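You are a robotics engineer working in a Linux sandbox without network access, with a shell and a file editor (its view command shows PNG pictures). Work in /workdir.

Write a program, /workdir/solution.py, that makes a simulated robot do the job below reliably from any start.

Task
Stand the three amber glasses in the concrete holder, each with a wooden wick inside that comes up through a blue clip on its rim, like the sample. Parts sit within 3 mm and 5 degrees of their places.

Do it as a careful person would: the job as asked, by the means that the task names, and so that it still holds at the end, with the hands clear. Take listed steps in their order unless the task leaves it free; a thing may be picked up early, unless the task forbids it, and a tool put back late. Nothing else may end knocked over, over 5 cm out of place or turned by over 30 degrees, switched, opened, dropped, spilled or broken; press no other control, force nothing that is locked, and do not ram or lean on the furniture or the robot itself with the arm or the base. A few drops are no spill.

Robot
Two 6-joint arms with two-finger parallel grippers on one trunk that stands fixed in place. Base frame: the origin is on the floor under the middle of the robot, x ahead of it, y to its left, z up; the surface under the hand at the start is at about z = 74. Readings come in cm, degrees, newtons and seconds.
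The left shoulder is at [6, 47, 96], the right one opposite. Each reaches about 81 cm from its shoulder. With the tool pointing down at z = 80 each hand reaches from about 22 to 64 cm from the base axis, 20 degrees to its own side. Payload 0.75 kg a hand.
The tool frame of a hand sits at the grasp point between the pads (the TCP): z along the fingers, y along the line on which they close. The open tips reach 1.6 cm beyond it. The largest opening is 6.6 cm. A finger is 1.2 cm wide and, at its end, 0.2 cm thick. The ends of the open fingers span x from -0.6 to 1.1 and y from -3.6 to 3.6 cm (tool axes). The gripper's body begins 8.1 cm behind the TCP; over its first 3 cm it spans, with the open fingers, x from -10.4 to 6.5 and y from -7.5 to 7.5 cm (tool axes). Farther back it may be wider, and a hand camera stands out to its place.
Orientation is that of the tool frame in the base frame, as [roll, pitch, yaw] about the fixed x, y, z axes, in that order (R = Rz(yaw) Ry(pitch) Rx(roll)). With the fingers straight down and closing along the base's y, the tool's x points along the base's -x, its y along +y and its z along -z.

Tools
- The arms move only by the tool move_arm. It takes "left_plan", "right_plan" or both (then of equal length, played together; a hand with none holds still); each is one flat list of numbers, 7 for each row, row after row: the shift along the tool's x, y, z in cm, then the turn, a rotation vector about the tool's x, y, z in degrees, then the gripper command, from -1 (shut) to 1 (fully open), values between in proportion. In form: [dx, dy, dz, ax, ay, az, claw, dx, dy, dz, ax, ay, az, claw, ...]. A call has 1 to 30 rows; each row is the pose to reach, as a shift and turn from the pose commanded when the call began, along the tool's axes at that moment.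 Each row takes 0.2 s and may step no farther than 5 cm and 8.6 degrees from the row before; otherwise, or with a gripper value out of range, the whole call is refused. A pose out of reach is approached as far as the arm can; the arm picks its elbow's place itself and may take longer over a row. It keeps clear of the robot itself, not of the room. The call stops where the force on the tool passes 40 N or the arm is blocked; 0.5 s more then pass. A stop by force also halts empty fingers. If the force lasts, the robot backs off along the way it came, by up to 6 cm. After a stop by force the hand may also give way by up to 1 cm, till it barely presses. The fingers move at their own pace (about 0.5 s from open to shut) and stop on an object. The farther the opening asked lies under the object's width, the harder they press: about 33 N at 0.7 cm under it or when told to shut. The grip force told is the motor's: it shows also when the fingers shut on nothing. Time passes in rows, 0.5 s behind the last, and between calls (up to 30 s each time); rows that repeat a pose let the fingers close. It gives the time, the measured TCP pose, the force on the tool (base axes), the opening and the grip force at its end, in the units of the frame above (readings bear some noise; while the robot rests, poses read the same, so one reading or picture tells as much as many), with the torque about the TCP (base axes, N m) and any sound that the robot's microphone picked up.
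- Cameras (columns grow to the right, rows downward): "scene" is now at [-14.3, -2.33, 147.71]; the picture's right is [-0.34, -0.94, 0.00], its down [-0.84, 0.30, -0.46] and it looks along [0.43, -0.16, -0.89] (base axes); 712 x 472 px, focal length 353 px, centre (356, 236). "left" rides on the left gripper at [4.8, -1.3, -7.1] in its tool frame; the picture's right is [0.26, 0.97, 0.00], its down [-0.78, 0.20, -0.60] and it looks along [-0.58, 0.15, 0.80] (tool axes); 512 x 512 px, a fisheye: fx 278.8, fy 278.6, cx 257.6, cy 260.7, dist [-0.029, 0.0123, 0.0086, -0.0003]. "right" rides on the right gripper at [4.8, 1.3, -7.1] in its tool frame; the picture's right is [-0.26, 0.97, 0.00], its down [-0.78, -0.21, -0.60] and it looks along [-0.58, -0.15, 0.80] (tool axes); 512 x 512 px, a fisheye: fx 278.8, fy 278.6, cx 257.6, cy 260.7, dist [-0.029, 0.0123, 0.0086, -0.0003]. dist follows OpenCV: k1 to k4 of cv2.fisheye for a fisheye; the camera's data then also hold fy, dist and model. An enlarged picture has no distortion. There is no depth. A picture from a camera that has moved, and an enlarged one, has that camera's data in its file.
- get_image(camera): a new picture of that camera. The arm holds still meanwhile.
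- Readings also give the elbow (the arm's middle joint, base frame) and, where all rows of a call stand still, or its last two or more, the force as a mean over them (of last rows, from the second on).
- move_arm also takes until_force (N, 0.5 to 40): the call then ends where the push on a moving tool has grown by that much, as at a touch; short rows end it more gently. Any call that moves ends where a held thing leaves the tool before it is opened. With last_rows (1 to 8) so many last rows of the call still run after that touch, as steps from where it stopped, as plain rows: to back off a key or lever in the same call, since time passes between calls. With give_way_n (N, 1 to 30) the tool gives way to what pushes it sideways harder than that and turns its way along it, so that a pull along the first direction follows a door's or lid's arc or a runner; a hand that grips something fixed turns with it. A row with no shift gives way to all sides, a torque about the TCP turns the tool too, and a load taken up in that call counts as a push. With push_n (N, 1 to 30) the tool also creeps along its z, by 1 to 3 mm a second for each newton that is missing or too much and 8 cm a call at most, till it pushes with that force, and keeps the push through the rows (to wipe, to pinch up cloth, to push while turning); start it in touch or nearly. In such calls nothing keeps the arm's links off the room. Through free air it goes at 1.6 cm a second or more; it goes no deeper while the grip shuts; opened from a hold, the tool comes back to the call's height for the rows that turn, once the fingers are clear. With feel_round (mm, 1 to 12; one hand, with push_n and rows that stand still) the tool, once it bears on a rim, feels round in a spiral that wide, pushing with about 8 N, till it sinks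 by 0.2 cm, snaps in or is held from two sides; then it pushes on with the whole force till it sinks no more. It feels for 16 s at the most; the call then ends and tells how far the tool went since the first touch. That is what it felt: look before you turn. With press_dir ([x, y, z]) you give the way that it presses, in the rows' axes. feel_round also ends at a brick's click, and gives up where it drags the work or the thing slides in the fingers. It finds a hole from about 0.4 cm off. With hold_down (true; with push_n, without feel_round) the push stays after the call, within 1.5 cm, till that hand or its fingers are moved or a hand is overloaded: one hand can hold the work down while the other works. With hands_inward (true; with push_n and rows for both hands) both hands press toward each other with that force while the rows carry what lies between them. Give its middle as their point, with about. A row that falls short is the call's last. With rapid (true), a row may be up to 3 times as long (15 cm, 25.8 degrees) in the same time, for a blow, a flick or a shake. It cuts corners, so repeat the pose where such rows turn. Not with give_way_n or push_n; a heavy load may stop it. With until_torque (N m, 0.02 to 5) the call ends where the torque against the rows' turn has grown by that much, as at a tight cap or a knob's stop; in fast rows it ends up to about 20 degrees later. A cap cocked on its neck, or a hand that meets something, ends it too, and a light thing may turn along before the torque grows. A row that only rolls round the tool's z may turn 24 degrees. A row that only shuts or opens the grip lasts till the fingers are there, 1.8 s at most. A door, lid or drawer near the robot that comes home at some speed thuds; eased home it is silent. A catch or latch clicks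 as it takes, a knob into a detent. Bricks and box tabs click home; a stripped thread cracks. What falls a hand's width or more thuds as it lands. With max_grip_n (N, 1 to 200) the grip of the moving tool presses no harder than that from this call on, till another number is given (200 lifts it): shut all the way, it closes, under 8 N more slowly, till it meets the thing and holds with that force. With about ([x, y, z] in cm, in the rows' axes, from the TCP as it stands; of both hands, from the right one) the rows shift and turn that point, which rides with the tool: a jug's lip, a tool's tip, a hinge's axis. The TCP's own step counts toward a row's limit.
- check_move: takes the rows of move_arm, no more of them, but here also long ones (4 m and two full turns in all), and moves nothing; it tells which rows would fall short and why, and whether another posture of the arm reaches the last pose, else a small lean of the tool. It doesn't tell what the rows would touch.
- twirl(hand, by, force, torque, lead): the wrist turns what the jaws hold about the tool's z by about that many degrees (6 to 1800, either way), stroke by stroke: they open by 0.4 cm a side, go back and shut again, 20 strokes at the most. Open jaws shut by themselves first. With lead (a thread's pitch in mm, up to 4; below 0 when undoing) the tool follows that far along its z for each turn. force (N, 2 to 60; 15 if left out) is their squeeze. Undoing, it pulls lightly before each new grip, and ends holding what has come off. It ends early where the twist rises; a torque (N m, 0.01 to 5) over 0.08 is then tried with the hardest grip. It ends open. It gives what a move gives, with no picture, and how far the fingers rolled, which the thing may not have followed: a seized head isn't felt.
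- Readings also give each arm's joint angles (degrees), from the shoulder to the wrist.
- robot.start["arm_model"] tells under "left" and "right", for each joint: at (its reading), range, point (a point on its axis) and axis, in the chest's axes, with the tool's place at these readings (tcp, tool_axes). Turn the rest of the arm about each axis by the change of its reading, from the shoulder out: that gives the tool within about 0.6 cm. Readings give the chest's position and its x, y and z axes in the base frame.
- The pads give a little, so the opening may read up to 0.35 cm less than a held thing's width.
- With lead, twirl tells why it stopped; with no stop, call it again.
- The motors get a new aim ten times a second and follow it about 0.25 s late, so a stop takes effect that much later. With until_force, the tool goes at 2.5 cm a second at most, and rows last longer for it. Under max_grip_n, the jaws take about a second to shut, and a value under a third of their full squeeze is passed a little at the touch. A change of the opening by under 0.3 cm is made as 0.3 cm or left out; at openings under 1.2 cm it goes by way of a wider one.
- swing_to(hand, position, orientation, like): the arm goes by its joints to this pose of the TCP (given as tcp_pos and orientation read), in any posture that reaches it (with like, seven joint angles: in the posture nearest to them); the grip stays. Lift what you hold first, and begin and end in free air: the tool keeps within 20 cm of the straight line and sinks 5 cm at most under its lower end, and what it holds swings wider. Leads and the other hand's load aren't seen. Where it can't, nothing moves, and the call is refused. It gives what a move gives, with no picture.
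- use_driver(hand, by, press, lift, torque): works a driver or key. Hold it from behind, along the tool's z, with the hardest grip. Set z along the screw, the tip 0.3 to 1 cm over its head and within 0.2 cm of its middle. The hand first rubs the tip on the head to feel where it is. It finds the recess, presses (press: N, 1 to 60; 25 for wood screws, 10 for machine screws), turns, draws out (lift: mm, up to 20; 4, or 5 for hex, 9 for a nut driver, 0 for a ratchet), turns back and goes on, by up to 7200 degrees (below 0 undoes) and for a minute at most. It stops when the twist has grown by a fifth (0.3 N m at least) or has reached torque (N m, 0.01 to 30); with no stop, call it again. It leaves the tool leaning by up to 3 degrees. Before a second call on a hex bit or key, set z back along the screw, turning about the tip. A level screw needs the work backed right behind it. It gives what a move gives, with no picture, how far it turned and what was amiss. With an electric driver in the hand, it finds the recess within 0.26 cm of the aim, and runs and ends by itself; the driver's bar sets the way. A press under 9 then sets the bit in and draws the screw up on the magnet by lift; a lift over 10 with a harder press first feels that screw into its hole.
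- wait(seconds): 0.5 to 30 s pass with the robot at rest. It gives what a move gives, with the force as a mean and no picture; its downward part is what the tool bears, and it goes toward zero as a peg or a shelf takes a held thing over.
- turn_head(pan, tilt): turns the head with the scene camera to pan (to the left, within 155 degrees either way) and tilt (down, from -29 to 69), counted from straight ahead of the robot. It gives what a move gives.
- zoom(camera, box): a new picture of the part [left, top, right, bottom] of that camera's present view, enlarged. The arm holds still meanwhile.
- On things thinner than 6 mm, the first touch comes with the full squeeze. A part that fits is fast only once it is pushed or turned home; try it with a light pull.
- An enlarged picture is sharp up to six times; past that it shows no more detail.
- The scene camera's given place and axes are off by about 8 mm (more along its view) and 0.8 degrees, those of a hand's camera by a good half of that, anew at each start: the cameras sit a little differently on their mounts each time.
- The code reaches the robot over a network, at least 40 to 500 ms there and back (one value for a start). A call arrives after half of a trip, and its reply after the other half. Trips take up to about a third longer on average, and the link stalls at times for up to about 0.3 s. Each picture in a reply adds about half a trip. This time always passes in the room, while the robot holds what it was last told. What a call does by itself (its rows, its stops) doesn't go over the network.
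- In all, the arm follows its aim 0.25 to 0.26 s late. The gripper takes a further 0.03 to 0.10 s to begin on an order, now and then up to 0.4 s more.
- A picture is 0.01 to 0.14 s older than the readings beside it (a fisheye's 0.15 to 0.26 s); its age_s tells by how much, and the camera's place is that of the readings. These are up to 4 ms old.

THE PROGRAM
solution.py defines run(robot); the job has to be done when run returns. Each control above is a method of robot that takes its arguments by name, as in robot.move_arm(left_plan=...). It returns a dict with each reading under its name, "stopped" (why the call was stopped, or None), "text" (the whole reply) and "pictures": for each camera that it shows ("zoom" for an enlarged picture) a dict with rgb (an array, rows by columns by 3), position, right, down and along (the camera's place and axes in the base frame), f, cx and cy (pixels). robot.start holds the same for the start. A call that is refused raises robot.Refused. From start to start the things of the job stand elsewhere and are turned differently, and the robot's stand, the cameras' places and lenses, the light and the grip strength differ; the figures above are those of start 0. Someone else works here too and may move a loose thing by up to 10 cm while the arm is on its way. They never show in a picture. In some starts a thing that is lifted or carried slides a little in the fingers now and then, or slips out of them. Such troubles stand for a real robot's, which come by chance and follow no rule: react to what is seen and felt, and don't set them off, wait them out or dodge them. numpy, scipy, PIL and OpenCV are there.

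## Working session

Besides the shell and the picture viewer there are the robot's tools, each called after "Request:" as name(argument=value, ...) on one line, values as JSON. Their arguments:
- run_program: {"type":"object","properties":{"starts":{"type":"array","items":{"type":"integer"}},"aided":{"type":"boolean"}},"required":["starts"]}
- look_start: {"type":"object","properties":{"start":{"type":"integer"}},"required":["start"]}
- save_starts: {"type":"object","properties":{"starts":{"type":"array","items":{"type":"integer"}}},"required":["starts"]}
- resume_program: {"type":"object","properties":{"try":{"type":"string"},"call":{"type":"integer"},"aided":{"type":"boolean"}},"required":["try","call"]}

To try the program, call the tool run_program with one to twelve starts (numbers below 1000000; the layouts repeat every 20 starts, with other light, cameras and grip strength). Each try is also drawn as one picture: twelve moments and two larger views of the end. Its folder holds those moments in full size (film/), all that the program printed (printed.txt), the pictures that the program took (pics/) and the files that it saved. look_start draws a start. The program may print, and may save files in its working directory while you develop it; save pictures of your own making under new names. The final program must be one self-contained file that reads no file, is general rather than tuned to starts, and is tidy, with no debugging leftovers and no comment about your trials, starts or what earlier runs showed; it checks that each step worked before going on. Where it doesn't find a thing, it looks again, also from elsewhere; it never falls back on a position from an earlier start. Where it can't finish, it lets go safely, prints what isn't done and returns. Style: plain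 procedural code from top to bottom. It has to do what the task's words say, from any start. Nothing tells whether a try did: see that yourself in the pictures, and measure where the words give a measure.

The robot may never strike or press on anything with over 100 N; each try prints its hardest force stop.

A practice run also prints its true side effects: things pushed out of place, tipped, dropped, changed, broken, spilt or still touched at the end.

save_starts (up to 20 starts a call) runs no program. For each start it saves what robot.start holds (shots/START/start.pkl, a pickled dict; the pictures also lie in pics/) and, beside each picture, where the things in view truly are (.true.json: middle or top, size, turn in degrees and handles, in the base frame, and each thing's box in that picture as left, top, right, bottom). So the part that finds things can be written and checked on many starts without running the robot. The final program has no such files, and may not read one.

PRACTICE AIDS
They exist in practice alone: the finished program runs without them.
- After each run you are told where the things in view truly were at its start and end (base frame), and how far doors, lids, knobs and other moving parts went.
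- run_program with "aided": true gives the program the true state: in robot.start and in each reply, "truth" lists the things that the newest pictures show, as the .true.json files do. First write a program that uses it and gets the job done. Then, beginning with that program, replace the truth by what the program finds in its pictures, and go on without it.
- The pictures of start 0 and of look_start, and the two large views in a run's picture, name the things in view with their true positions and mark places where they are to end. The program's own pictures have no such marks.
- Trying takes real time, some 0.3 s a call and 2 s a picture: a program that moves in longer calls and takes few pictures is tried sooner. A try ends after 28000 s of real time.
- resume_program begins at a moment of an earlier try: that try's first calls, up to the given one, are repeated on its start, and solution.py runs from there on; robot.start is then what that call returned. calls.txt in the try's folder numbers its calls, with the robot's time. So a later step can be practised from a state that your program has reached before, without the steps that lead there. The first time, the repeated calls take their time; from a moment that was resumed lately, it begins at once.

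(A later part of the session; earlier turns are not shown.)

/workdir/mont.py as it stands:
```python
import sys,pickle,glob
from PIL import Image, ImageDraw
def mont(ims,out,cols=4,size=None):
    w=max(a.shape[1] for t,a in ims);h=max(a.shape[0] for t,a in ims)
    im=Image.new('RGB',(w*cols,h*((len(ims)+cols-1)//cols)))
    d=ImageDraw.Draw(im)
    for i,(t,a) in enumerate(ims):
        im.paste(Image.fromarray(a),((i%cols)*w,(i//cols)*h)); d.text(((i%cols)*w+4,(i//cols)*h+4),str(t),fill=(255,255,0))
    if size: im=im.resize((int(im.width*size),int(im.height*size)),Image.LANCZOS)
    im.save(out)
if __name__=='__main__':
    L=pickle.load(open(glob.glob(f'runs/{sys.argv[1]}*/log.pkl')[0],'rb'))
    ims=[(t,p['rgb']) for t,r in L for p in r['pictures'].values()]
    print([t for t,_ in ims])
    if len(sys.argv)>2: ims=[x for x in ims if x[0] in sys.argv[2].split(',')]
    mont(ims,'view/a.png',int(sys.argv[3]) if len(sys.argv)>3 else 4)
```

```bash
cd /workdir && ls -la . src runs && cat src/p1.py
```

```text
.:
total 100
drwxr-xr-x  9 agent agent  4096 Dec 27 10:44 .
drwxr-xr-x 22 root  root   4096 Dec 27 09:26 ..
-rw-r--r--  1 agent agent   787 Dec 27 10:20 an_lag.py
-rw-r--r--  1 agent agent  1689 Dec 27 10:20 an_lag2.py
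-rw-r--r--  1 agent agent  2653 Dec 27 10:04 clipfit.py
-rw-r--r--  1 agent agent  3921 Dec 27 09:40 explore_lib.py
-rw-r--r--  1 agent agent  3035 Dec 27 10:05 fingerfit.py
-rw-r--r--  1 agent agent   853 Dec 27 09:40 mont.py
drwxr-xr-x  2 agent agent  4096 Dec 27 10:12 old
drwxr-xr-x  2 agent agent  4096 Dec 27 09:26 pics
-rw-r--r--  1 agent agent   460 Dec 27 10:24 plot.py
drwxr-xr-x 27 agent agent  4096 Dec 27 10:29 runs
drwxr-xr-x 22 agent agent  4096 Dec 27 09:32 shots
-rw-r--r--  1 agent agent 12524 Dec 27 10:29 solution.py
drwxr-xr-x  2 agent agent  4096 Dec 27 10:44 src
drwxr-xr-x  3 agent agent  4096 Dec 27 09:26 start0
-rw-r--r--  1 agent agent  1089 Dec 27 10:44 t_scene.py
-rw-r--r--  1 agent agent  2316 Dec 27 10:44 tools.py
-rw-r--r--  1 agent agent  1351 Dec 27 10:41 tune_lag.py
drwxr-xr-x  2 agent agent  4096 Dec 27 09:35 view
-rw-r--r--  1 agent agent  5680 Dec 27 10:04 vis.py

runs:
total 108
drwxr-xr-x 27 agent agent 4096 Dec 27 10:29 .
drwxr-xr-x  9 agent agent 4096 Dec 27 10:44 ..
drwxr-xr-x  3 agent agent 4096 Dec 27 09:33 002_start4
drwxr-xr-x  4 agent agent 4096 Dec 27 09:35 003_start0
drwxr-xr-x  4 agent agent 4096 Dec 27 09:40 004_start0
drwxr-xr-x  4 agent agent 4096 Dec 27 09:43 005_start0
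drwxr-xr-x  4 agent agent 4096 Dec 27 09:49 006_start0
drwxr-xr-x  4 agent agent 4096 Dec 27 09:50 006_start16
drwxr-xr-x  4 agent agent 4096 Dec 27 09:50 006_start7
drwxr-xr-x  4 agent agent 4096 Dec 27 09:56 007_start0
drwxr-xr-x  4 agent agent 4096 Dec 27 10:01 008_start0
drwxr-xr-x  4 agent agent 4096 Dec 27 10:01 008_start16
drwxr-xr-x  4 agent agent 4096 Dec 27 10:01 008_start7
drwxr-xr-x  4 agent agent 4096 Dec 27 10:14 009_start20
drwxr-xr-x  4 agent agent 4096 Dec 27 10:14 009_start24
drwxr-xr-x  4 agent agent 4096 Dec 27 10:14 009_start25
drwxr-xr-x  4 agent agent 4096 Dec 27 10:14 009_start32
drwxr-xr-x  4 agent agent 4096 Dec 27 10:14 009_start33
drwxr-xr-x  4 agent agent 4096 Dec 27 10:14 009_start39
drwxr-xr-x  4 agent agent 4096 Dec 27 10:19 010_start24
drwxr-xr-x  4 agent agent 4096 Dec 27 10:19 010_start32
drwxr-xr-x  4 agent agent 4096 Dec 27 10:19 010_start40
drwxr-xr-x  4 agent agent 4096 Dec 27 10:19 010_start53
drwxr-xr-x  4 agent agent 4096 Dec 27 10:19 010_start59
drwxr-xr-x  4 agent agent 4096 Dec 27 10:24 011_start32
drwxr-xr-x  3 agent agent 4096 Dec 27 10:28 012_start32
drwxr-xr-x  3 agent agent 4096 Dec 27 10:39 013_start32

src:
total 48
drwxr-xr-x 2 agent agent  4096 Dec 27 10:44 .
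drwxr-xr-x 9 agent agent  4096 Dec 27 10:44 ..
-rw-r--r-- 1 agent agent  2758 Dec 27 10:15 collect.py
-rw-r--r-- 1 agent agent  1327 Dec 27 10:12 dev.py
-rw-r--r-- 1 agent agent  9978 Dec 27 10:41 p1.py
-rw-r--r-- 1 agent agent 14015 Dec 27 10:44 p2.py
-rw-r--r-- 1 agent agent  1161 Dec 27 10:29 stairs.py
"""Stand three glasses in the holder and give each a wick and a clip.

Lengths are in cm and angles in degrees. A pose is a 4 x 4 matrix in the base frame.
"""
import cv2
import numpy as np
from numpy.linalg import inv, norm
from scipy.optimize import least_squares
from scipy.spatial.transform import Rotation

TABLE = 74.0
UP = np.array([0.0, 0.0, 1.0])


# ---------------------------------------------------------------- geometry

def frame(rotation=None, position=(0, 0, 0)):
    pose = np.eye(4)
    pose[:3, 3] = position
    if rotation is not None:
        pose[:3, :3] = rotation
    return pose


def turn(axis, angle):
    """Rotation matrix about axis 0, 1 or 2; an array of angles gives an array of matrices."""
    c, s = np.cos(np.radians(angle)), np.sin(np.radians(angle))
    i, j = (axis + 1) % 3, (axis + 2) % 3
    matrix = np.zeros(np.shape(angle) + (3, 3))
    matrix[..., axis, axis] = 1
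    matrix[..., i, i] = matrix[..., j, j] = c
    matrix[..., j, i], matrix[..., i, j] = s, -s
    return matrix


def upright(x, y, z, yaw=0.0):
    return frame(turn(2, yaw), (x, y, z))


def raised(pose, height):
    return frame(position=height * UP) @ pose


def put(pose, points):
    return np.asarray(points, float) @ pose[:3, :3].T + pose[:3, 3]


def nudge(pose, step):
    """Shift and turn a pose along its own axes."""
    return pose @ frame(Rotation.from_rotvec(step[3:], degrees=True).as_matrix(), step[:3])


def step_between(a, b):
    change = inv(a) @ b
    return np.r_[change[:3, 3], Rotation.from_matrix(change[:3, :3]).as_rotvec(degrees=True)]


def wrap(angle, period=360):
    return (angle + period / 2) % period - period / 2


def heading(vector):
    return np.degrees(np.arctan2(vector[..., 1], vector[..., 0]))


def yaw_of(pose):
    return heading(pose[:3, 0])


def lean_of(pose):
    return np.degrees(np.arccos(np.clip(pose[2, 2], -1, 1)))


def apart(a, b):
    """Level distance between two poses."""
    return norm(a[:2, 3] - b[:2, 3])


# ---------------------------------------------------------------- the arms

ELBOW = np.array([5.955, 0.0, 30.0])
FOREARM = 30.0
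WRIST_TO_TCP = 19.975
STRETCH = 59.6                        # farthest that the wrist is sent from the shoulder
FULL_GAP = 6.6
FINGERS_DOWN = np.diag([-1.0, 1.0, -1.0])
DRAG = np.array([0.28, 0.62, 0.42, 0.12, 0.13, 0.28])   # how far friction makes each joint trail


def forward(arm, q):
    side = arm['side']
    upper = turn(2, side * q[0]) @ turn(1, q[1])
    lower = upper @ turn(1, q[2])
    tool = lower @ turn(2, side * q[3]) @ turn(1, q[4]) @ turn(2, side * q[5])
    return frame(tool, arm['shoulder'] + upper @ ELBOW + lower[:, 2] * FOREARM + tool[:, 2] * WRIST_TO_TCP)


def wrist_of(arm, pose):
    return pose[..., :3, 3] - pose[..., :3, 2] * WRIST_TO_TCP - arm['shoulder']


def inverse(arm, pose):
    """Joint angles, elbow up, for one pose or an array of poses; out of reach the arm stretches."""
    wrist = wrist_of(arm, pose)
    upper, crook = norm(ELBOW), np.arctan2(ELBOW[0], ELBOW[2])
    span = np.minimum(norm(wrist, axis=-1), STRETCH + 0.6)
    bend = np.arccos((span ** 2 - upper ** 2 - FOREARM ** 2) / (2 * upper * FOREARM))
    slope = np.arctan2(norm(wrist[..., :2], axis=-1), wrist[..., 2])
    shoulder = np.degrees(slope - np.arctan2(FOREARM * np.sin(bend), upper + FOREARM * np.cos(bend)) - crook)
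    elbow, waist = np.degrees(bend + crook), heading(wrist)
    rest = turn(1, -shoulder - elbow) @ turn(2, -waist) @ pose[..., :3, :3]
    pitch = np.degrees(np.arccos(np.clip(rest[..., 2, 2], -1, 1)))
    roll, spin = heading(rest[..., :, 2]), heading(rest[..., 2, :] * [-1, 1, 1])
    side = arm['side']
    return np.stack([side * waist, shoulder, elbow, side * roll, pitch, side * spin], -1)


def hand_axes(azimuth, tilt, roll=0.0):
    """Fingers down, leaning forward by tilt along the azimuth, with the camera behind them."""
    return turn(2, azimuth) @ turn(1, -np.asarray(tilt)) @ turn(0, roll) @ FINGERS_DOWN


def hand_angles(pose):
    return Rotation.from_matrix(pose[:3, :3] @ FINGERS_DOWN).as_euler('ZYX', degrees=True) * [1, -1, 1]


def read_pose(arm, reply):
    axes = Rotation.from_euler('xyz', reply[arm['hand'] + '_orientation'], degrees=True).as_matrix()
    return frame(axes, reply[arm['hand'] + '_tcp_pos'])


def take_readings(arm, reply):
    arm['q'] = inverse(arm, read_pose(arm, reply))
    arm['gap'] = reply[arm['hand'] + '_finger_gap']


def make_arm(robot, hand):
    side = 1 if hand == 'right' else -1
    lens = Rotation.from_euler('ZXZ', [14.85 * side - 90, 36.7, 180], degrees=True).as_matrix()
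    arm = dict(hand=hand, side=side, shoulder=np.array([6.0, -47.0 * side, 96.0]), claw=1.0, lags=[],
               way=np.zeros(6), zero=np.zeros(6), mount=frame(lens, (4.8, 1.28 * side, -7.1)))
    take_readings(arm, robot.start)
    return arm


def tool_pose(arm):
    """Where the tool truly is: the readings, corrected by the joints' zero errors."""
    return forward(arm, arm['q'] + arm['zero'])


def anchor(robot, arm):
    """Make the commanded pose a known one, at the start and after a stopped call."""
    pose = forward(arm, arm['q'] + expected_lag(arm, arm['q'][None], np.zeros((1, 6)))[0])
    angles = Rotation.from_matrix(pose[:3, :3]).as_euler('xyz', degrees=True)
    reply = robot.swing_to(hand=arm['hand'], position=pose[:3, 3].tolist(), orientation=angles.tolist(),
                           like=np.insert(arm['q'], 2, 0).tolist())
    arm['sent'], arm['way'] = pose, np.zeros(6)
    take_readings(arm, reply)


def usual_lag(q, way):
    """Friction against the way of each joint, and the sag of shoulder and elbow."""
    reach = norm(ELBOW) * np.sin(np.radians(q[:, 1] + 11)) + FOREARM * np.sin(np.radians(q[:, 1] + q[:, 2]))
    lag = way * DRAG
    lag[:, 1] -= 0.027 * reach - 0.2
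    lag[:, 2] -= 0.55
    return lag


def expected_lag(arm, q, way):
    """Command minus reading for joints that move in the given ways, learnt from the earlier moves."""
    lag = usual_lag(q, way)
    if not arm['lags']:
        return lag
    seen_q, seen_way, seen_lag = map(np.array, zip(*arm['lags'][-90:]))
    surprise = seen_lag - usual_lag(seen_q, seen_way)
    count = len(seen_q)
    distance = norm(np.r_[seen_q, q][:, None] - seen_q, axis=2)
    alike = 1 + 0.5 * np.exp(-0.5 * (distance / 45) ** 2) + 0.6 * np.exp(-distance / 8)
    for j in range(6):
        ways = np.r_[seen_way[:, j], way[:, j]]
        kernel = alike * (1 + 0.3 * ways[:, None] * ways[:count])
        lag[:, j] += kernel[count:] @ np.linalg.solve(kernel[:count] + np.eye(count), surprise[:, j])
    return lag


def send(robot, arm, poses, **options):
    """Play commanded poses, a row each. Tells whether all of them were played."""
    for first in range(0, len(poses), 30):
        batch = poses[first:first + 30]
        rows = [float(v) for pose in batch for v in (*step_between(arm['sent'], pose), arm['claw'])]
        reply = robot.move_arm(**{arm['hand'] + '_plan': rows}, **options)
        take_readings(arm, reply)
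        arm['sent'] = batch[-1]
        if reply['stopped']:
            print('The', arm['hand'], 'arm was stopped:', reply['stopped'])
            anchor(robot, arm)
            return False
    return True


def follow(robot, arm, poses, learn=True):
    """Lead the tool through true poses, commanding each joint ahead by what it will trail."""
    q = inverse(arm, np.array(poses)) - arm['zero']
    ways = [arm['way']] * 3
    for change in np.diff(np.r_[[arm['q']], q, [q[-1]] * 4], axis=0):
        ways.append(np.clip(ways[-1] + change / 0.04, -1, 1))
    ways = np.array(ways)
    eased = (ways[:-3] + ways[1:-2] + ways[2:-1] + ways[3:]) / 4
    q = np.r_[[arm['q']] * 2, q, [q[-1]] * 2]
    command = q + expected_lag(arm, q, eased)
    arm['way'] = ways[-1]
    done = send(robot, arm, [forward(arm, c) for c in command])
    if done and learn:
        arm['lags'].append((arm['q'], arm['way'], command[-1] - arm['q']))
    return done


def blend(arm, a, b, shares):
    """Poses between two poses; the wrist goes straight, which keeps it within reach."""
    shares = np.asarray(shares)[:, None]
    angles = hand_angles(a) * (1 - shares) + hand_angles(b) * shares
    wrist = wrist_of(arm, a) * (1 - shares) + wrist_of(arm, b) * shares
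    return [frame(axes, arm['shoulder'] + w + axes[:, 2] * WRIST_TO_TCP)
            for axes, w in zip(hand_axes(*angles.T), wrist)]


def glide(robot, arm, goals, pace=3.0, learn=True):
    """Go by way of the goals, easing in and out, at no more than pace cm a row."""
    poses = [tool_pose(arm)]
    for goal in goals:
        ends = blend(arm, poses[-1], goal, np.linspace(0, 1, 9))
        steps = np.array([step_between(a, b) for a, b in zip(ends, ends[1:])])
        rows = 8 * max(norm(steps[:, :3], axis=1).max() / pace, norm(steps[:, 3:], axis=1).max() / 6)
        count = int(1.57 * rows) + 2
        poses += blend(arm, poses[-1], goal, 0.5 - 0.5 * np.cos(np.pi * np.arange(1, count + 1) / count))
    return follow(robot, arm, poses[1:], learn)


def settle(robot, arm, goal, within=0.06, pace=1.0):
    """Go to a pose and correct until the readings agree with it."""
    for _ in range(4):
        if not glide(robot, arm, [goal], pace):
            return False
        miss = tool_pose(arm)[:3, 3] - goal[:3, 3]
        if norm(miss * [1, 1, 0.5]) < within:
            break
    return True


def set_fingers(robot, arm, gap, **options):
    arm['claw'] = float(np.clip(2 * gap / FULL_GAP - 1, -1, 1))
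    return send(robot, arm, [arm['sent']] * (5 if gap == 0 else 2), **options)


def within_reach(arm, pose):
    """The pose, drawn in toward the shoulder if it lies beyond reach."""
    wrist = wrist_of(arm, pose)
    level = np.sqrt(max((STRETCH - 1) ** 2 - wrist[2] ** 2, 1))
    pull = min(level / norm(wrist[:2]), 1) - 1
    return frame(position=(*wrist[:2] * pull, 0)) @ pose


def park_pose(arm):
    return frame(hand_axes(0, 0), (34, -42 * arm['side'], TABLE + 29))
```

```bash
cd /workdir && cat src/p2.py
```

```text
# ---------------------------------------------------------------- shapes
# Every thing has its origin in the middle of its top. An outline is a set of edge points, each
# with its direction, its outward side and the colour contrast to be expected across it.

HEIGHT = dict(holder=2.2, glass=5.8, wick=9.3, clip=2.2)
POCKETS = (-8.0, 0.0, 8.0)
POCKET_DEPTH = 1.0
GLASS_RADIUS = 2.5
GLASS_FLOOR = 0.6
RACK_FLOOR = 0.8
CLIP_ON_RIM = 1.4                     # from the clip's top down to where it bears

DARKER = -np.ones(3) / 3
AMBER = np.array([1.0, 0.0, -1.0])
WOOD = np.array([0.9, -1.1, -0.1])
ANY_COLOUR = np.zeros(3)

SIZE = dict(holder=[12.27, 3.88, 2.54], glass=[2.5, 2.3, 2.3, 5.2, 2.5], wick=[0.6, 0.125, 0.2, 0.35, 8.4, 1.1, 9.17],
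            clip=[1.36, 1.4, 1.01, 0.39, 3.11, 2.6, 1.79, 2.88, 0.75, 0.195],
            fingers=[-0.12, 0.854, -0.013, 0.159, 1.575, -1.92, 1.88, 0.48, 2.35])


def join(outlines):
    return [np.concatenate(column) for column in zip(*outlines)]


def circle(radius, z, count=32, x=0.0):
    angle = np.arange(count) * 2 * np.pi / count
    return np.stack([x + radius * np.cos(angle), radius * np.sin(angle), np.full(count, z)], 1)


def box(xs, ys, zs):
    return np.array([(x, y, z) for x in xs for y in ys for z in zs], float)


def ring_edge(radius, z, contrast, count=60, x=0.0):
    outward = circle(1, 0, count)
    return circle(radius, z, count, x), np.cross(UP, outward), outward, np.tile(contrast, (count, 1))


def straight_edge(a, b, outward, contrast, count):
    a, b = np.array(a, float), np.array(b, float)
    points = a + (b - a) * (np.arange(count)[:, None] + 0.5) / count
    return [points] + [np.tile(v, (count, 1)) for v in ((b - a) / norm(b - a), outward, contrast)]


def silhouette(solids, eye, contrast, pitch, covers=()):
    """Outline of a union of convex solids as seen from the eye, less what the covers hide."""
    ahead = np.concatenate(solids).mean(0) - eye
    ahead /= norm(ahead)
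    across = np.linalg.svd(ahead[None])[2][1:]
    hulls = []
    for corners in list(solids) + list(covers):
        flat = (corners - eye) @ across.T / ((corners - eye) @ ahead)[:, None]
        order = cv2.convexHull(np.float32(flat * 1000), returnPoints=False)[:, 0]
        flat, sides = flat[order], flat[np.roll(order, -1)] - flat[order]
        normals = sides[:, ::-1] * [1, -1] / norm(sides, axis=1)[:, None]
        hulls.append((corners[order], flat, normals, norm(sides, axis=1)))
    outlines = []
    for i, (corners, _, normals, lengths) in enumerate(hulls[:len(solids)]):
        ends = np.r_[0, np.cumsum(lengths)]
        run = np.arange(0, ends[-1], pitch / norm(corners.mean(0) - eye))
        k = np.searchsorted(ends, run, 'right') - 1
        along, outward = (np.roll(corners, -1, 0) - corners)[k], normals[k] @ across
        points = corners[k] + along * ((run - ends[k]) / lengths[k])[:, None]
        beside = points + 0.03 * outward - eye
        beside = beside @ across.T / (beside @ ahead)[:, None]
        free = np.ones(len(points), bool)
        for _, flat, walls, _ in hulls[:i] + hulls[i + 1:]:
            free &= (beside @ walls.T > (flat * walls).sum(1)).any(1)
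        along = along / norm(along, axis=1)[:, None]
        outlines.append((points[free], along[free], outward[free], np.tile(contrast, (free.sum(), 1))))
    return join(outlines)


def holder_outline(eye):
    a, b, r = SIZE['holder']
    outlines = [ring_edge(r, 0, DARKER / 0.08, x=x) for x in POCKETS]
    for s in (-1, 1):
        # A side that faces the eye is darker than the top, and the top is darker than the table.
        outlines.append(straight_edge((-11.5, s * b, 0), (11.5, s * b, 0), (0, s, 0),
                                      DARKER / 0.08 * np.sign(b - s * eye[1]), 70))
        outlines.append(straight_edge((s * a, -3, 0), (s * a, 3, 0), (s, 0, 0),
                                      DARKER / 0.08 * np.sign(a - s * eye[0]), 24))
    return join(outlines)


def glass_outline(eye):
    outer, inner, floor, depth, foot = SIZE['glass']
    return join([ring_edge(outer, 0, AMBER / 0.15, 90), ring_edge(inner, 0, -AMBER / 0.15, 90)])


def wick_outline(eye):
    w, t, cut, drop, length, disc, depth = SIZE['wick']
    strip = np.r_[box((-w, w), (-t, t), (-length, -drop)), box((cut - w, w - cut), (-t, t), (0,))]
    return silhouette([strip], eye, WOOD / 0.08, 0.06)


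def clip_outline(eye):
    hub, under, top, w, reach, inner, knee, toe, a, b = SIZE['clip']
    solids = [np.r_[circle(hub, -under), circle(hub, -0.08), circle(hub - 0.08, 0)]]
    hook = np.r_[box((-w, w), (inner, reach), (-top, -knee)), box((-w, w), (toe, reach), (-2.2,))]
    for angle in (0, 120, 240):
        solids += [solid @ turn(2, angle).T for solid in (box((-w, w), (1, reach), (-under, -top)), hook)]
    return silhouette(solids, eye, -AMBER / 0.2, 0.08)


def finger_outline(eye):
    xa, xb, ya, yb, z, xc, xd, yc, yd = SIZE['fingers']
    finger = np.r_[box((xa, xb), (ya, yb), (z,)), box((xc, xd), (yc, yd), (-3.5,))] + [0, FULL_GAP / 2, 0]
    outline = join([silhouette([finger * [1, s, 1]], eye, DARKER / 0.25, 0.06) for s in (-1, 1)])
    return [column[outline[0][:, 2] > -2.6] for column in outline]


OUTLINE = dict(holder=holder_outline, glass=glass_outline, wick=wick_outline, clip=clip_outline)


# ---------------------------------------------------------------- pictures

def make_view(picture, camera):
    """A picture with its camera's pose; colours are taken relative to the white of the table."""
    rgb = cv2.GaussianBlur(picture['rgb'].astype(np.float32), (0, 0), 0.7)
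    brightness = rgb.mean(2)
    rgb /= np.median(rgb[brightness >= np.percentile(brightness, 75)], axis=0)
    black = (rgb.max(2) < 0.36) & (np.ptp(rgb, axis=2) < 0.07)
    black = cv2.morphologyEx(black.astype(np.uint8), cv2.MORPH_OPEN, np.ones((11, 11)))
    clear = cv2.erode(1 - black, np.ones((7, 7)), borderValue=0).astype(np.float32)
    return dict(picture, rgb=rgb, clear=clear, camera=camera)


def project(view, points):
    """Pixels of points in the base frame."""
    local = (points - view['camera'][:3, 3]) @ view['camera'][:3, :3]
    if view.get('model') == 'fisheye':
        radius = norm(local[..., :2], axis=-1) + 1e-9
        angle = np.arctan2(radius, local[..., 2])
        scale = angle * np.polyval([*view['dist'][::-1], 1], np.minimum(angle, 1.3) ** 2) / radius
    else:
        scale = 1 / np.maximum(local[..., 2], 1e-3)
    return local[..., :2] * scale[..., None] * [view['f'], view.get('fy', view['f'])] + [view['cx'], view['cy']]


def sample(image, pixels):
    return cv2.remap(image, np.float32(pixels), None, cv2.INTER_LINEAR, borderMode=cv2.BORDER_CONSTANT)


def covered(view, solids):
    """The view with the places of some convex solids left out."""
    clear = view['clear'].copy()
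    for solid in solids:
        cv2.fillConvexPoly(clear, cv2.convexHull(np.int32(project(view, solid))), 0)
    return dict(view, clear=clear)


def fit(view, outline, guess, doubt, search):
    """Draw an outline onto the edges of a picture.

    The doubt says how far the guess may be off along and about each of its axes, the search how far
    (cm) edges are sought. Gives the pose and the share of the visible outline that lies on edges.
    """
    pose, stiffness = guess, np.diag(1 / np.square(np.array(doubt, float)))
    widest = max(search * view['f'] / norm(guess[:3, 3] - view['camera'][:3, 3]), 2)
    for spread in np.r_[np.geomspace(widest, 1.2, int(2.5 * np.log(widest)) + 1), 1, 1]:
        points, along, outward, contrast = outline(put(inv(pose), view['camera'][:3, 3]))
        pixels = project(view, put(pose, points))
        normal = (project(view, put(pose, points + 0.01 * along)) - pixels)[:, ::-1] * [1, -1]
        normal *= np.sign((normal * (project(view, put(pose, points + 0.01 * outward)) - pixels)).sum(1))[:, None]
        normal /= norm(normal, axis=1)[:, None] + 1e-12

        offsets = np.arange(-int(5 * spread) - 8, int(5 * spread) + 9) / 2
        spots = pixels[:, None] + offsets[:, None] * normal[:, None]
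        colours, clear = sample(view['rgb'], spots), sample(view['clear'], spots) > 0.99
        change = (colours[:, :-4] - colours[:, 4:]) / (colours[:, abs(offsets) < 4].mean(1, keepdims=True) + 0.1)
        strength = np.where(contrast.any(1)[:, None], (change * contrast[:, None]).sum(2), norm(change, axis=2) / 0.15)
        before, here, after = strength[:, :-2], strength[:, 1:-1], strength[:, 2:]
        edges = np.clip(here, 0, 1) ** 2 * (here >= before) * (here > after) * clear[:, 3:-3]
        places = offsets[3:-3] + 0.25 * np.clip((before - after) / np.minimum(before - 2 * here + after, -1e-9), -1, 1)

        slopes = np.stack([((project(view, put(nudge(pose, 1e-3 * axis), points)) - pixels) * normal).sum(1) / 1e-3
                           for axis in np.eye(6)], 1)
        strayed, step = step_between(guess, pose), np.zeros(6)
        for _ in range(4):
            pull = edges * np.exp(-0.5 * ((places - (slopes @ step)[:, None]) / spread) ** 2)
            total = pull.sum(1)
            trust = total / (total + 0.15)
            weighted = slopes.T * trust / (2 * spread) ** 2
            aims = (pull * places).sum(1) / (total + 1e-9)
            step = np.linalg.solve(weighted @ slopes + stiffness, weighted @ aims - stiffness @ strayed)
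        pose = nudge(pose, step)
    seen = clear[:, len(offsets) // 2]
    view['fit'] = dict(pixels=pixels, normal=normal, trust=trust, seen=seen, miss=aims - slopes @ step, slopes=slopes, points=points, outline=outline)  # DEV
    return pose, (trust[seen] > 0.6).sum() / max(seen.sum(), 0.3 * len(seen))


# ---------------------------------------------------------------- finding things

def grid(centre, half, cell):
    xs, ys = (c + np.arange(-h, h + cell / 2, cell) for c, h in zip(centre, np.broadcast_to(half, 2)))
    return np.stack(np.meshgrid(xs, ys, [0.0], indexing='ij'), -1)[:, :, 0]


def colour_map(view, contrast):
    return np.log(view['rgb'] + 0.1) @ np.float32(contrast)


def peaks(scores, places, least, spacing):
    """The places of the best scores, best first, with their cells."""
    scores, found = scores.copy(), []
    while scores.max() > least and len(found) < 8:
        cell = np.unravel_index(scores.argmax(), scores.shape)
        found.append((places[cell], scores[cell], cell))
        scores[norm(places - places[cell], axis=2) < spacing] = least
    return found


def spot_holder(view, centre, half, yaws):
    """Rough pose of the holder, by matching its outline to the picture as seen from above."""
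    cell, top = 0.25, TABLE + HEIGHT['holder']
    places = grid(centre, np.add(half, 14), cell) + top * UP
    pixels = project(view, places)
    slope = np.array(np.gradient(cv2.GaussianBlur(sample(colour_map(view, DARKER), pixels), (0, 0), 1.2)))
    slope *= (cv2.erode(sample(view['clear'], pixels), np.ones((5, 5))) > 0.99) / (norm(slope, axis=0) + 0.02)
    best = []
    for yaw in yaws:
        points, _, outward, contrast = holder_outline(put(inv(upright(*centre[:2], top, yaw)), view['camera'][:3, 3]))
        rows, columns = np.int32(np.round(points @ turn(2, yaw).T / cell) + 56).T[:2]
        inward = outward @ turn(2, yaw).T * np.sign(contrast[:, :1])
        score = 0
        for axis in (0, 1):
            kernel = np.zeros((113, 113), np.float32)
            np.add.at(kernel, (rows, columns), inward[:, axis] / len(points))
            score = score + cv2.matchTemplate(slope[axis], kernel, cv2.TM_CCORR)
        row, column = np.unravel_index(score.argmax(), score.shape)
        best.append((score.max(), upright(*places[row + 56, column + 56], yaw)))
    return max(best, key=lambda entry: entry[0])[1]


def spot_glasses(view, centre, half, top):
    """Rims: thin rings that are more amber, darker or (in glare) brighter than both their sides."""
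    cell, margin = 0.1, 30
    places = grid(centre, np.add(half, margin * cell), cell) + top * UP
    pixels = project(view, places)
    amber, dark = (sample(colour_map(view, contrast), pixels) for contrast in (AMBER, DARKER))
    maps = np.array([amber / 0.15, dark / 0.15, -dark / 0.1])
    rows, columns = np.subtract(amber.shape, 2 * margin)
    score = 0
    for ray in circle(1, 0, 36):
        inner, rim, outer = (maps[:, a:a + rows, b:b + columns] for a, b in
                             (margin + np.int32(np.round(radius * ray[:2] / cell)) for radius in (2.1, 2.4, 2.7)))
        score = score + np.clip((rim - np.maximum(inner, outer)).max(0), 0, 1) / 36
    core = (slice(margin, -margin),) * 2
    score = score * np.clip(cv2.blur(amber, (31, 31))[core] / 0.15, 0, 1)
    return [(upright(*place), value) for place, value, _ in peaks(score, places[core], 0.3, 4)]


def spot_wicks(view, centre, half, top):
    """Wicks: upright brown strips that end at the given height."""
    places = grid(centre, half, 0.15) + top * UP
    sideways = np.cross(places - view['camera'][:3, 3], UP)
    sideways *= 0.95 / (norm(sideways, axis=2, keepdims=True) + 1e-9)
    wood, score = colour_map(view, WOOD), 0
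    for z, weight in [(z, 1 / 8) for z in np.linspace(-7.5, -0.4, 8)] + [(0.5, -0.15), (1.2, -0.15)]:
        left, middle, right = (sample(wood, project(view, places + z * UP + s * sideways)) for s in (-1, 0, 1))
        score = score + weight * np.clip((middle - np.maximum(left, right)) / 0.3, 0, 1) * (middle > 0.45)
    return [(upright(*place), value) for place, value, _ in peaks(cv2.blur(score, (2, 2)), places, 0.4, 2.5)]


def spot_clips(view, centre, half, top):
    """Clips: blue patches of the size of a hub and its arms."""
    places = grid(centre, np.add(half, 3), 0.15) + (top - 0.8) * UP
    blue = np.float32(sample(colour_map(view, -AMBER), project(view, places)) > 0.45)
    score = cv2.GaussianBlur(blue, (0, 0), 8)[20:-20, 20:-20]
    return [(upright(*place[:2], top), value) for place, value, _ in peaks(score, places[20:-20, 20:-20], 0.3, 4)]


SPOT = dict(glass=spot_glasses, wick=spot_wicks, clip=spot_clips)
```

```bash
cd /workdir && cat src/dev.py src/collect.py tools.py t_scene.py
```

```text
# ---------------------------------------------------------------- development harness
import pickle, time, traceback
np.set_printoptions(precision=2, suppress=True, linewidth=170)
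DEV = dict(calls=[], notes=[], n=0, truth=None)
class Spy:
    def __init__(s, r):
        s.r = r; s.start = r.start; s.Refused = r.Refused
        DEV['calls'].append(('start', {}, s.strip(r.start))); DEV['truth'] = r.start.get('truth')
    def strip(s, r):
        r = dict(r); r['pictures'] = {k: {a: b for a, b in p.items() if a != 'rgb'} for k, p in r.get('pictures', {}).items()}
        return r
    def __getattr__(s, name):
        def f(**kw):
            r = getattr(s.r, name)(**kw); DEV['n'] += 1
            for p in r.get('pictures', {}).values(): p['call'] = DEV['n']
            if r.get('truth') is not None: DEV['truth'] = r['truth']
            DEV['calls'].append((name, kw, s.strip(r)))
            return r
        return f
def note(tag, **kw):
    DEV['notes'].append((tag, DEV['n'], pickle.loads(pickle.dumps(kw))))
_run = run
def run(robot):
    t = time.process_time()
    try: _run(Spy(robot))
    except Exception: print(traceback.format_exc())
    print('calls', DEV['n'], 'pics', sum(len(c[2]['pictures']) for c in DEV['calls']), 'cpu', round(time.process_time() - t))
    pickle.dump(DEV, open('dev.pkl', 'wb'))
def view_pose(arm, point, swing, extra, height):
    for tilt in range(0, 45, 5):
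        axes = hand_axes(heading(point - arm['shoulder']) + swing, min(tilt + extra, 40))
        ray = axes @ [-0.4, 0, 0.92]
        eye = point - ray * height / -ray[2]
        pose = frame(axes, eye - axes @ arm['mount'][:3, 3])
        if norm(wrist_of(arm, pose)) < STRETCH - 1.5:
            break
    return within_reach(arm, pose)
VIEWS = ((0, 0, 22), (55, 0, 21), (20, 20, 19), (-25, 15, 26), (-55, 0, 21))
def run(robot):
    arms = [make_arm(robot, h) for h in ('left', 'right')]
    for arm in arms:
        anchor(robot, arm); glide(robot, arm, [park_pose(arm)], 4)
    robot.turn_head(pan=0, tilt=53)
    pic = robot.get_image(camera='scene')['pictures']['scene']; note('scene')
    w = int(pic['f'] * 0.68); h = round(w * 472 / 712)
    for k in range(2):
        l = int(356 + (k - 1) * w); t = 236 - h // 2
        robot.zoom(camera='scene', box=[l, t, l + w, t + h]); note('zoom')
    truth = list({(x['name'], tuple(x['centre'])): x for c in DEV['calls'] for x in c[2].get('truth', [])}.values())
    of = lambda n: [x for x in truth if x['name'] == n]
    H = np.array([*of('grey concrete holder')[0]['centre'][:2], 76.2])
    for arm in arms:
        robot.get_image(camera=arm['hand']); note('park', arm=arm)
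        for v in VIEWS:
            g = view_pose(arm, H, *v); glide(robot, arm, [g], 4)
            robot.get_image(camera=arm['hand']); note('view', arm=arm, goal=g, H=H)
        todo = sorted(of('amber glass'), key=lambda x: -x['centre'][1])[:1] if arm['side'] < 0 else of('wooden wick')[:2] + sorted(of('blue centring clip'), key=lambda x: x['centre'][1])[:1]
        for x in todo:
            c = np.array(x['centre']); az = heading(c - arm['shoulder']); z = {'a': 84.5, 'w': 89.5, 'b': 85}[x['name'][0]]
            if x['name'][0] == 'w': az += wrap(x['yaw'] - az, 180)
            tilt = np.random.choice([0, 15, 30]) if c[0] > 36 and x['name'][0] != 'b' else 0
            g = within_reach(arm, frame(hand_axes(az, tilt), (c[0], c[1], z)))
            if x['name'][0] == 'b': g = raised(g, 2)
            glide(robot, arm, [within_reach(arm, raised(g, 95 - g[2, 3])), g], 4)
            robot.get_image(camera=arm['hand']); note('hover', arm=arm, goal=g, thing=x)
            for d in ((0.2, 0, -0.6), (0, 0.15, -0.3)):
                g = frame(position=d) @ g; n = DEV['n']; settle(robot, arm, g); note('settle', n=DEV['n'] - n, miss=tool_pose(arm)[:3, 3] - g[:3, 3])
            glide(robot, arm, [within_reach(arm, raised(g, 95 - g[2, 3]))], 4)
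        glide(robot, arm, [park_pose(arm)], 4); note('lags', arm=arm)
    print([(n['n'], *np.round(n['miss'] * 10).astype(int).tolist()) for t, _, n in DEV['notes'] if t == 'settle'])
import pickle,glob,numpy as np,os,json
from PIL import Image
from mont import mont
np.set_printoptions(precision=2,suppress=True,linewidth=170)
def load(run):
    d=glob.glob(f'/workdir/runs/{run}')[0]; D=pickle.load(open(d+'/dev.pkl','rb')); D['dir']=d
    files=sorted((f for f in glob.glob(d+'/pics/*.png') if not os.path.basename(f).startswith('000')),key=lambda f:int(os.path.basename(f).split('_')[0]))
    ns=[n for n,c in enumerate(D['calls']) if n and c[2]['pictures']]
    files=files[len(files)-len(ns):]
    D['file']=dict(zip(ns,files)); return D
def pic(D,n):
    p=dict(list(D['calls'][n][2]['pictures'].values())[0]); p['rgb']=np.array(Image.open(D['file'][n]).convert('RGB')); p['call']=n; return p
def layout(k):
    seen={}
    for c in ('scene','left','right'):
        for x in json.load(open(f'/workdir/shots/{k%20}/pics/000_{c}.true.json'))['things']: seen[(x['name'],tuple(x['centre']))]=x
    out=list(seen.values())
    if k%20==5: out.append(dict(name='grey concrete holder',centre=[45.5,8,75.1],yaw=-90))
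    if k%20==13: out.append(dict(name='glued sample',centre=[51.3,37.1,79.5],yaw=-97))
    return out
import cv2
def src(*names):
    g={}
    exec(compile(''.join(open(f'/workdir/src/{n}.py').read() for n in names),'core','exec'),g); return g
def draw(p,fits,k=1,crop=None):
    a=cv2.resize(p['rgb'],None,fx=k,fy=k,interpolation=cv2.INTER_CUBIC) if k!=1 else p['rgb'].copy()
    for f in fits:
        for u,w,s in zip(f['pixels'],f['trust'],f['seen']):
            cv2.circle(a,(int(round((u[0]+.5)*k-.5)),int(round((u[1]+.5)*k-.5))),0,(0,255,0) if w>.6 else (255,0,0) if s else (255,255,0),-1)
    if crop:
        P=fits[0]['pixels']; c=((P.min(0)+P.max(0))/2*k).astype(int); a=np.pad(a,((crop,crop),(crop,crop),(0,0))); c=np.clip(c,0,512*k*5); a=a[c[1]:c[1]+2*crop,c[0]:c[0]+2*crop]
    return a
def scene(D,n0=None):
    ns=[n for n,c in enumerate(D['calls']) if c[0]=='zoom' and c[1]['camera']=='scene' and (n0 is None or n>=n0)]
    ns=[n for i,n in enumerate(ns) if n-ns[0]==i]
    ps=[pic(D,n) for n in ns]; return dict(ps[0],rgb=np.concatenate([p['rgb'] for p in ps],1))
def cam(p):
    from scipy.spatial.transform import Rotation
    T=np.eye(4); T[:3,:3]=Rotation.from_matrix(np.stack([p['right'],p['down'],p['along']],1)).as_matrix(); T[:3,3]=p['position']; return T
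from tools import *
import time,sys
globals().update(src('p1','p2'))
for run in sys.argv[1:]:
  for d in sorted(glob.glob('runs/'+run)):
    D=load(os.path.basename(d)); k=int(d.split('start')[1]); p=scene(D); v=make_view(p,cam(p)); T=layout(k); t0=time.time()
    H=spot_holder(v,(45,0),(20,30),range(0,180,6)); H,q=fit(v,holder_outline,H,(2,2,.01,.01,.01,5),.6)
    Ht=[x['centre'] for x in T if 'holder' in x['name']][0]; sh=np.r_[np.array(Ht[:2])-H[:2,3],0]; v['camera']=frame(position=sh)@v['camera']
    print(k,'holder',sh[:2],round(yaw_of(H),1),round(q,2),round(time.time()-t0,1))
    for kind,top in(('glass',79.8),('wick',84.1),('clip',76.2)):
        t0=time.time(); F=SPOT[kind](v,(45,2),(23,55),top); C=np.array([x['centre'][:2] for x in T if x['name'].endswith(kind)]); S=[x['centre'][:2] for x in T if 'sample' in x['name']]
        print('  ',kind,round(time.time()-t0,1),' '.join(f"{s:.2f}:"+(f"{norm(C-P[:2,3],axis=1).min():.1f}" if norm(C-P[:2,3],axis=1).min()<2.5 else 'S' if S and norm(S[0]-P[:2,3])<10 else f'X({P[0,3]-Ht[0]:.0f},{P[1,3]-Ht[1]:.0f})') for P,s in F))
```

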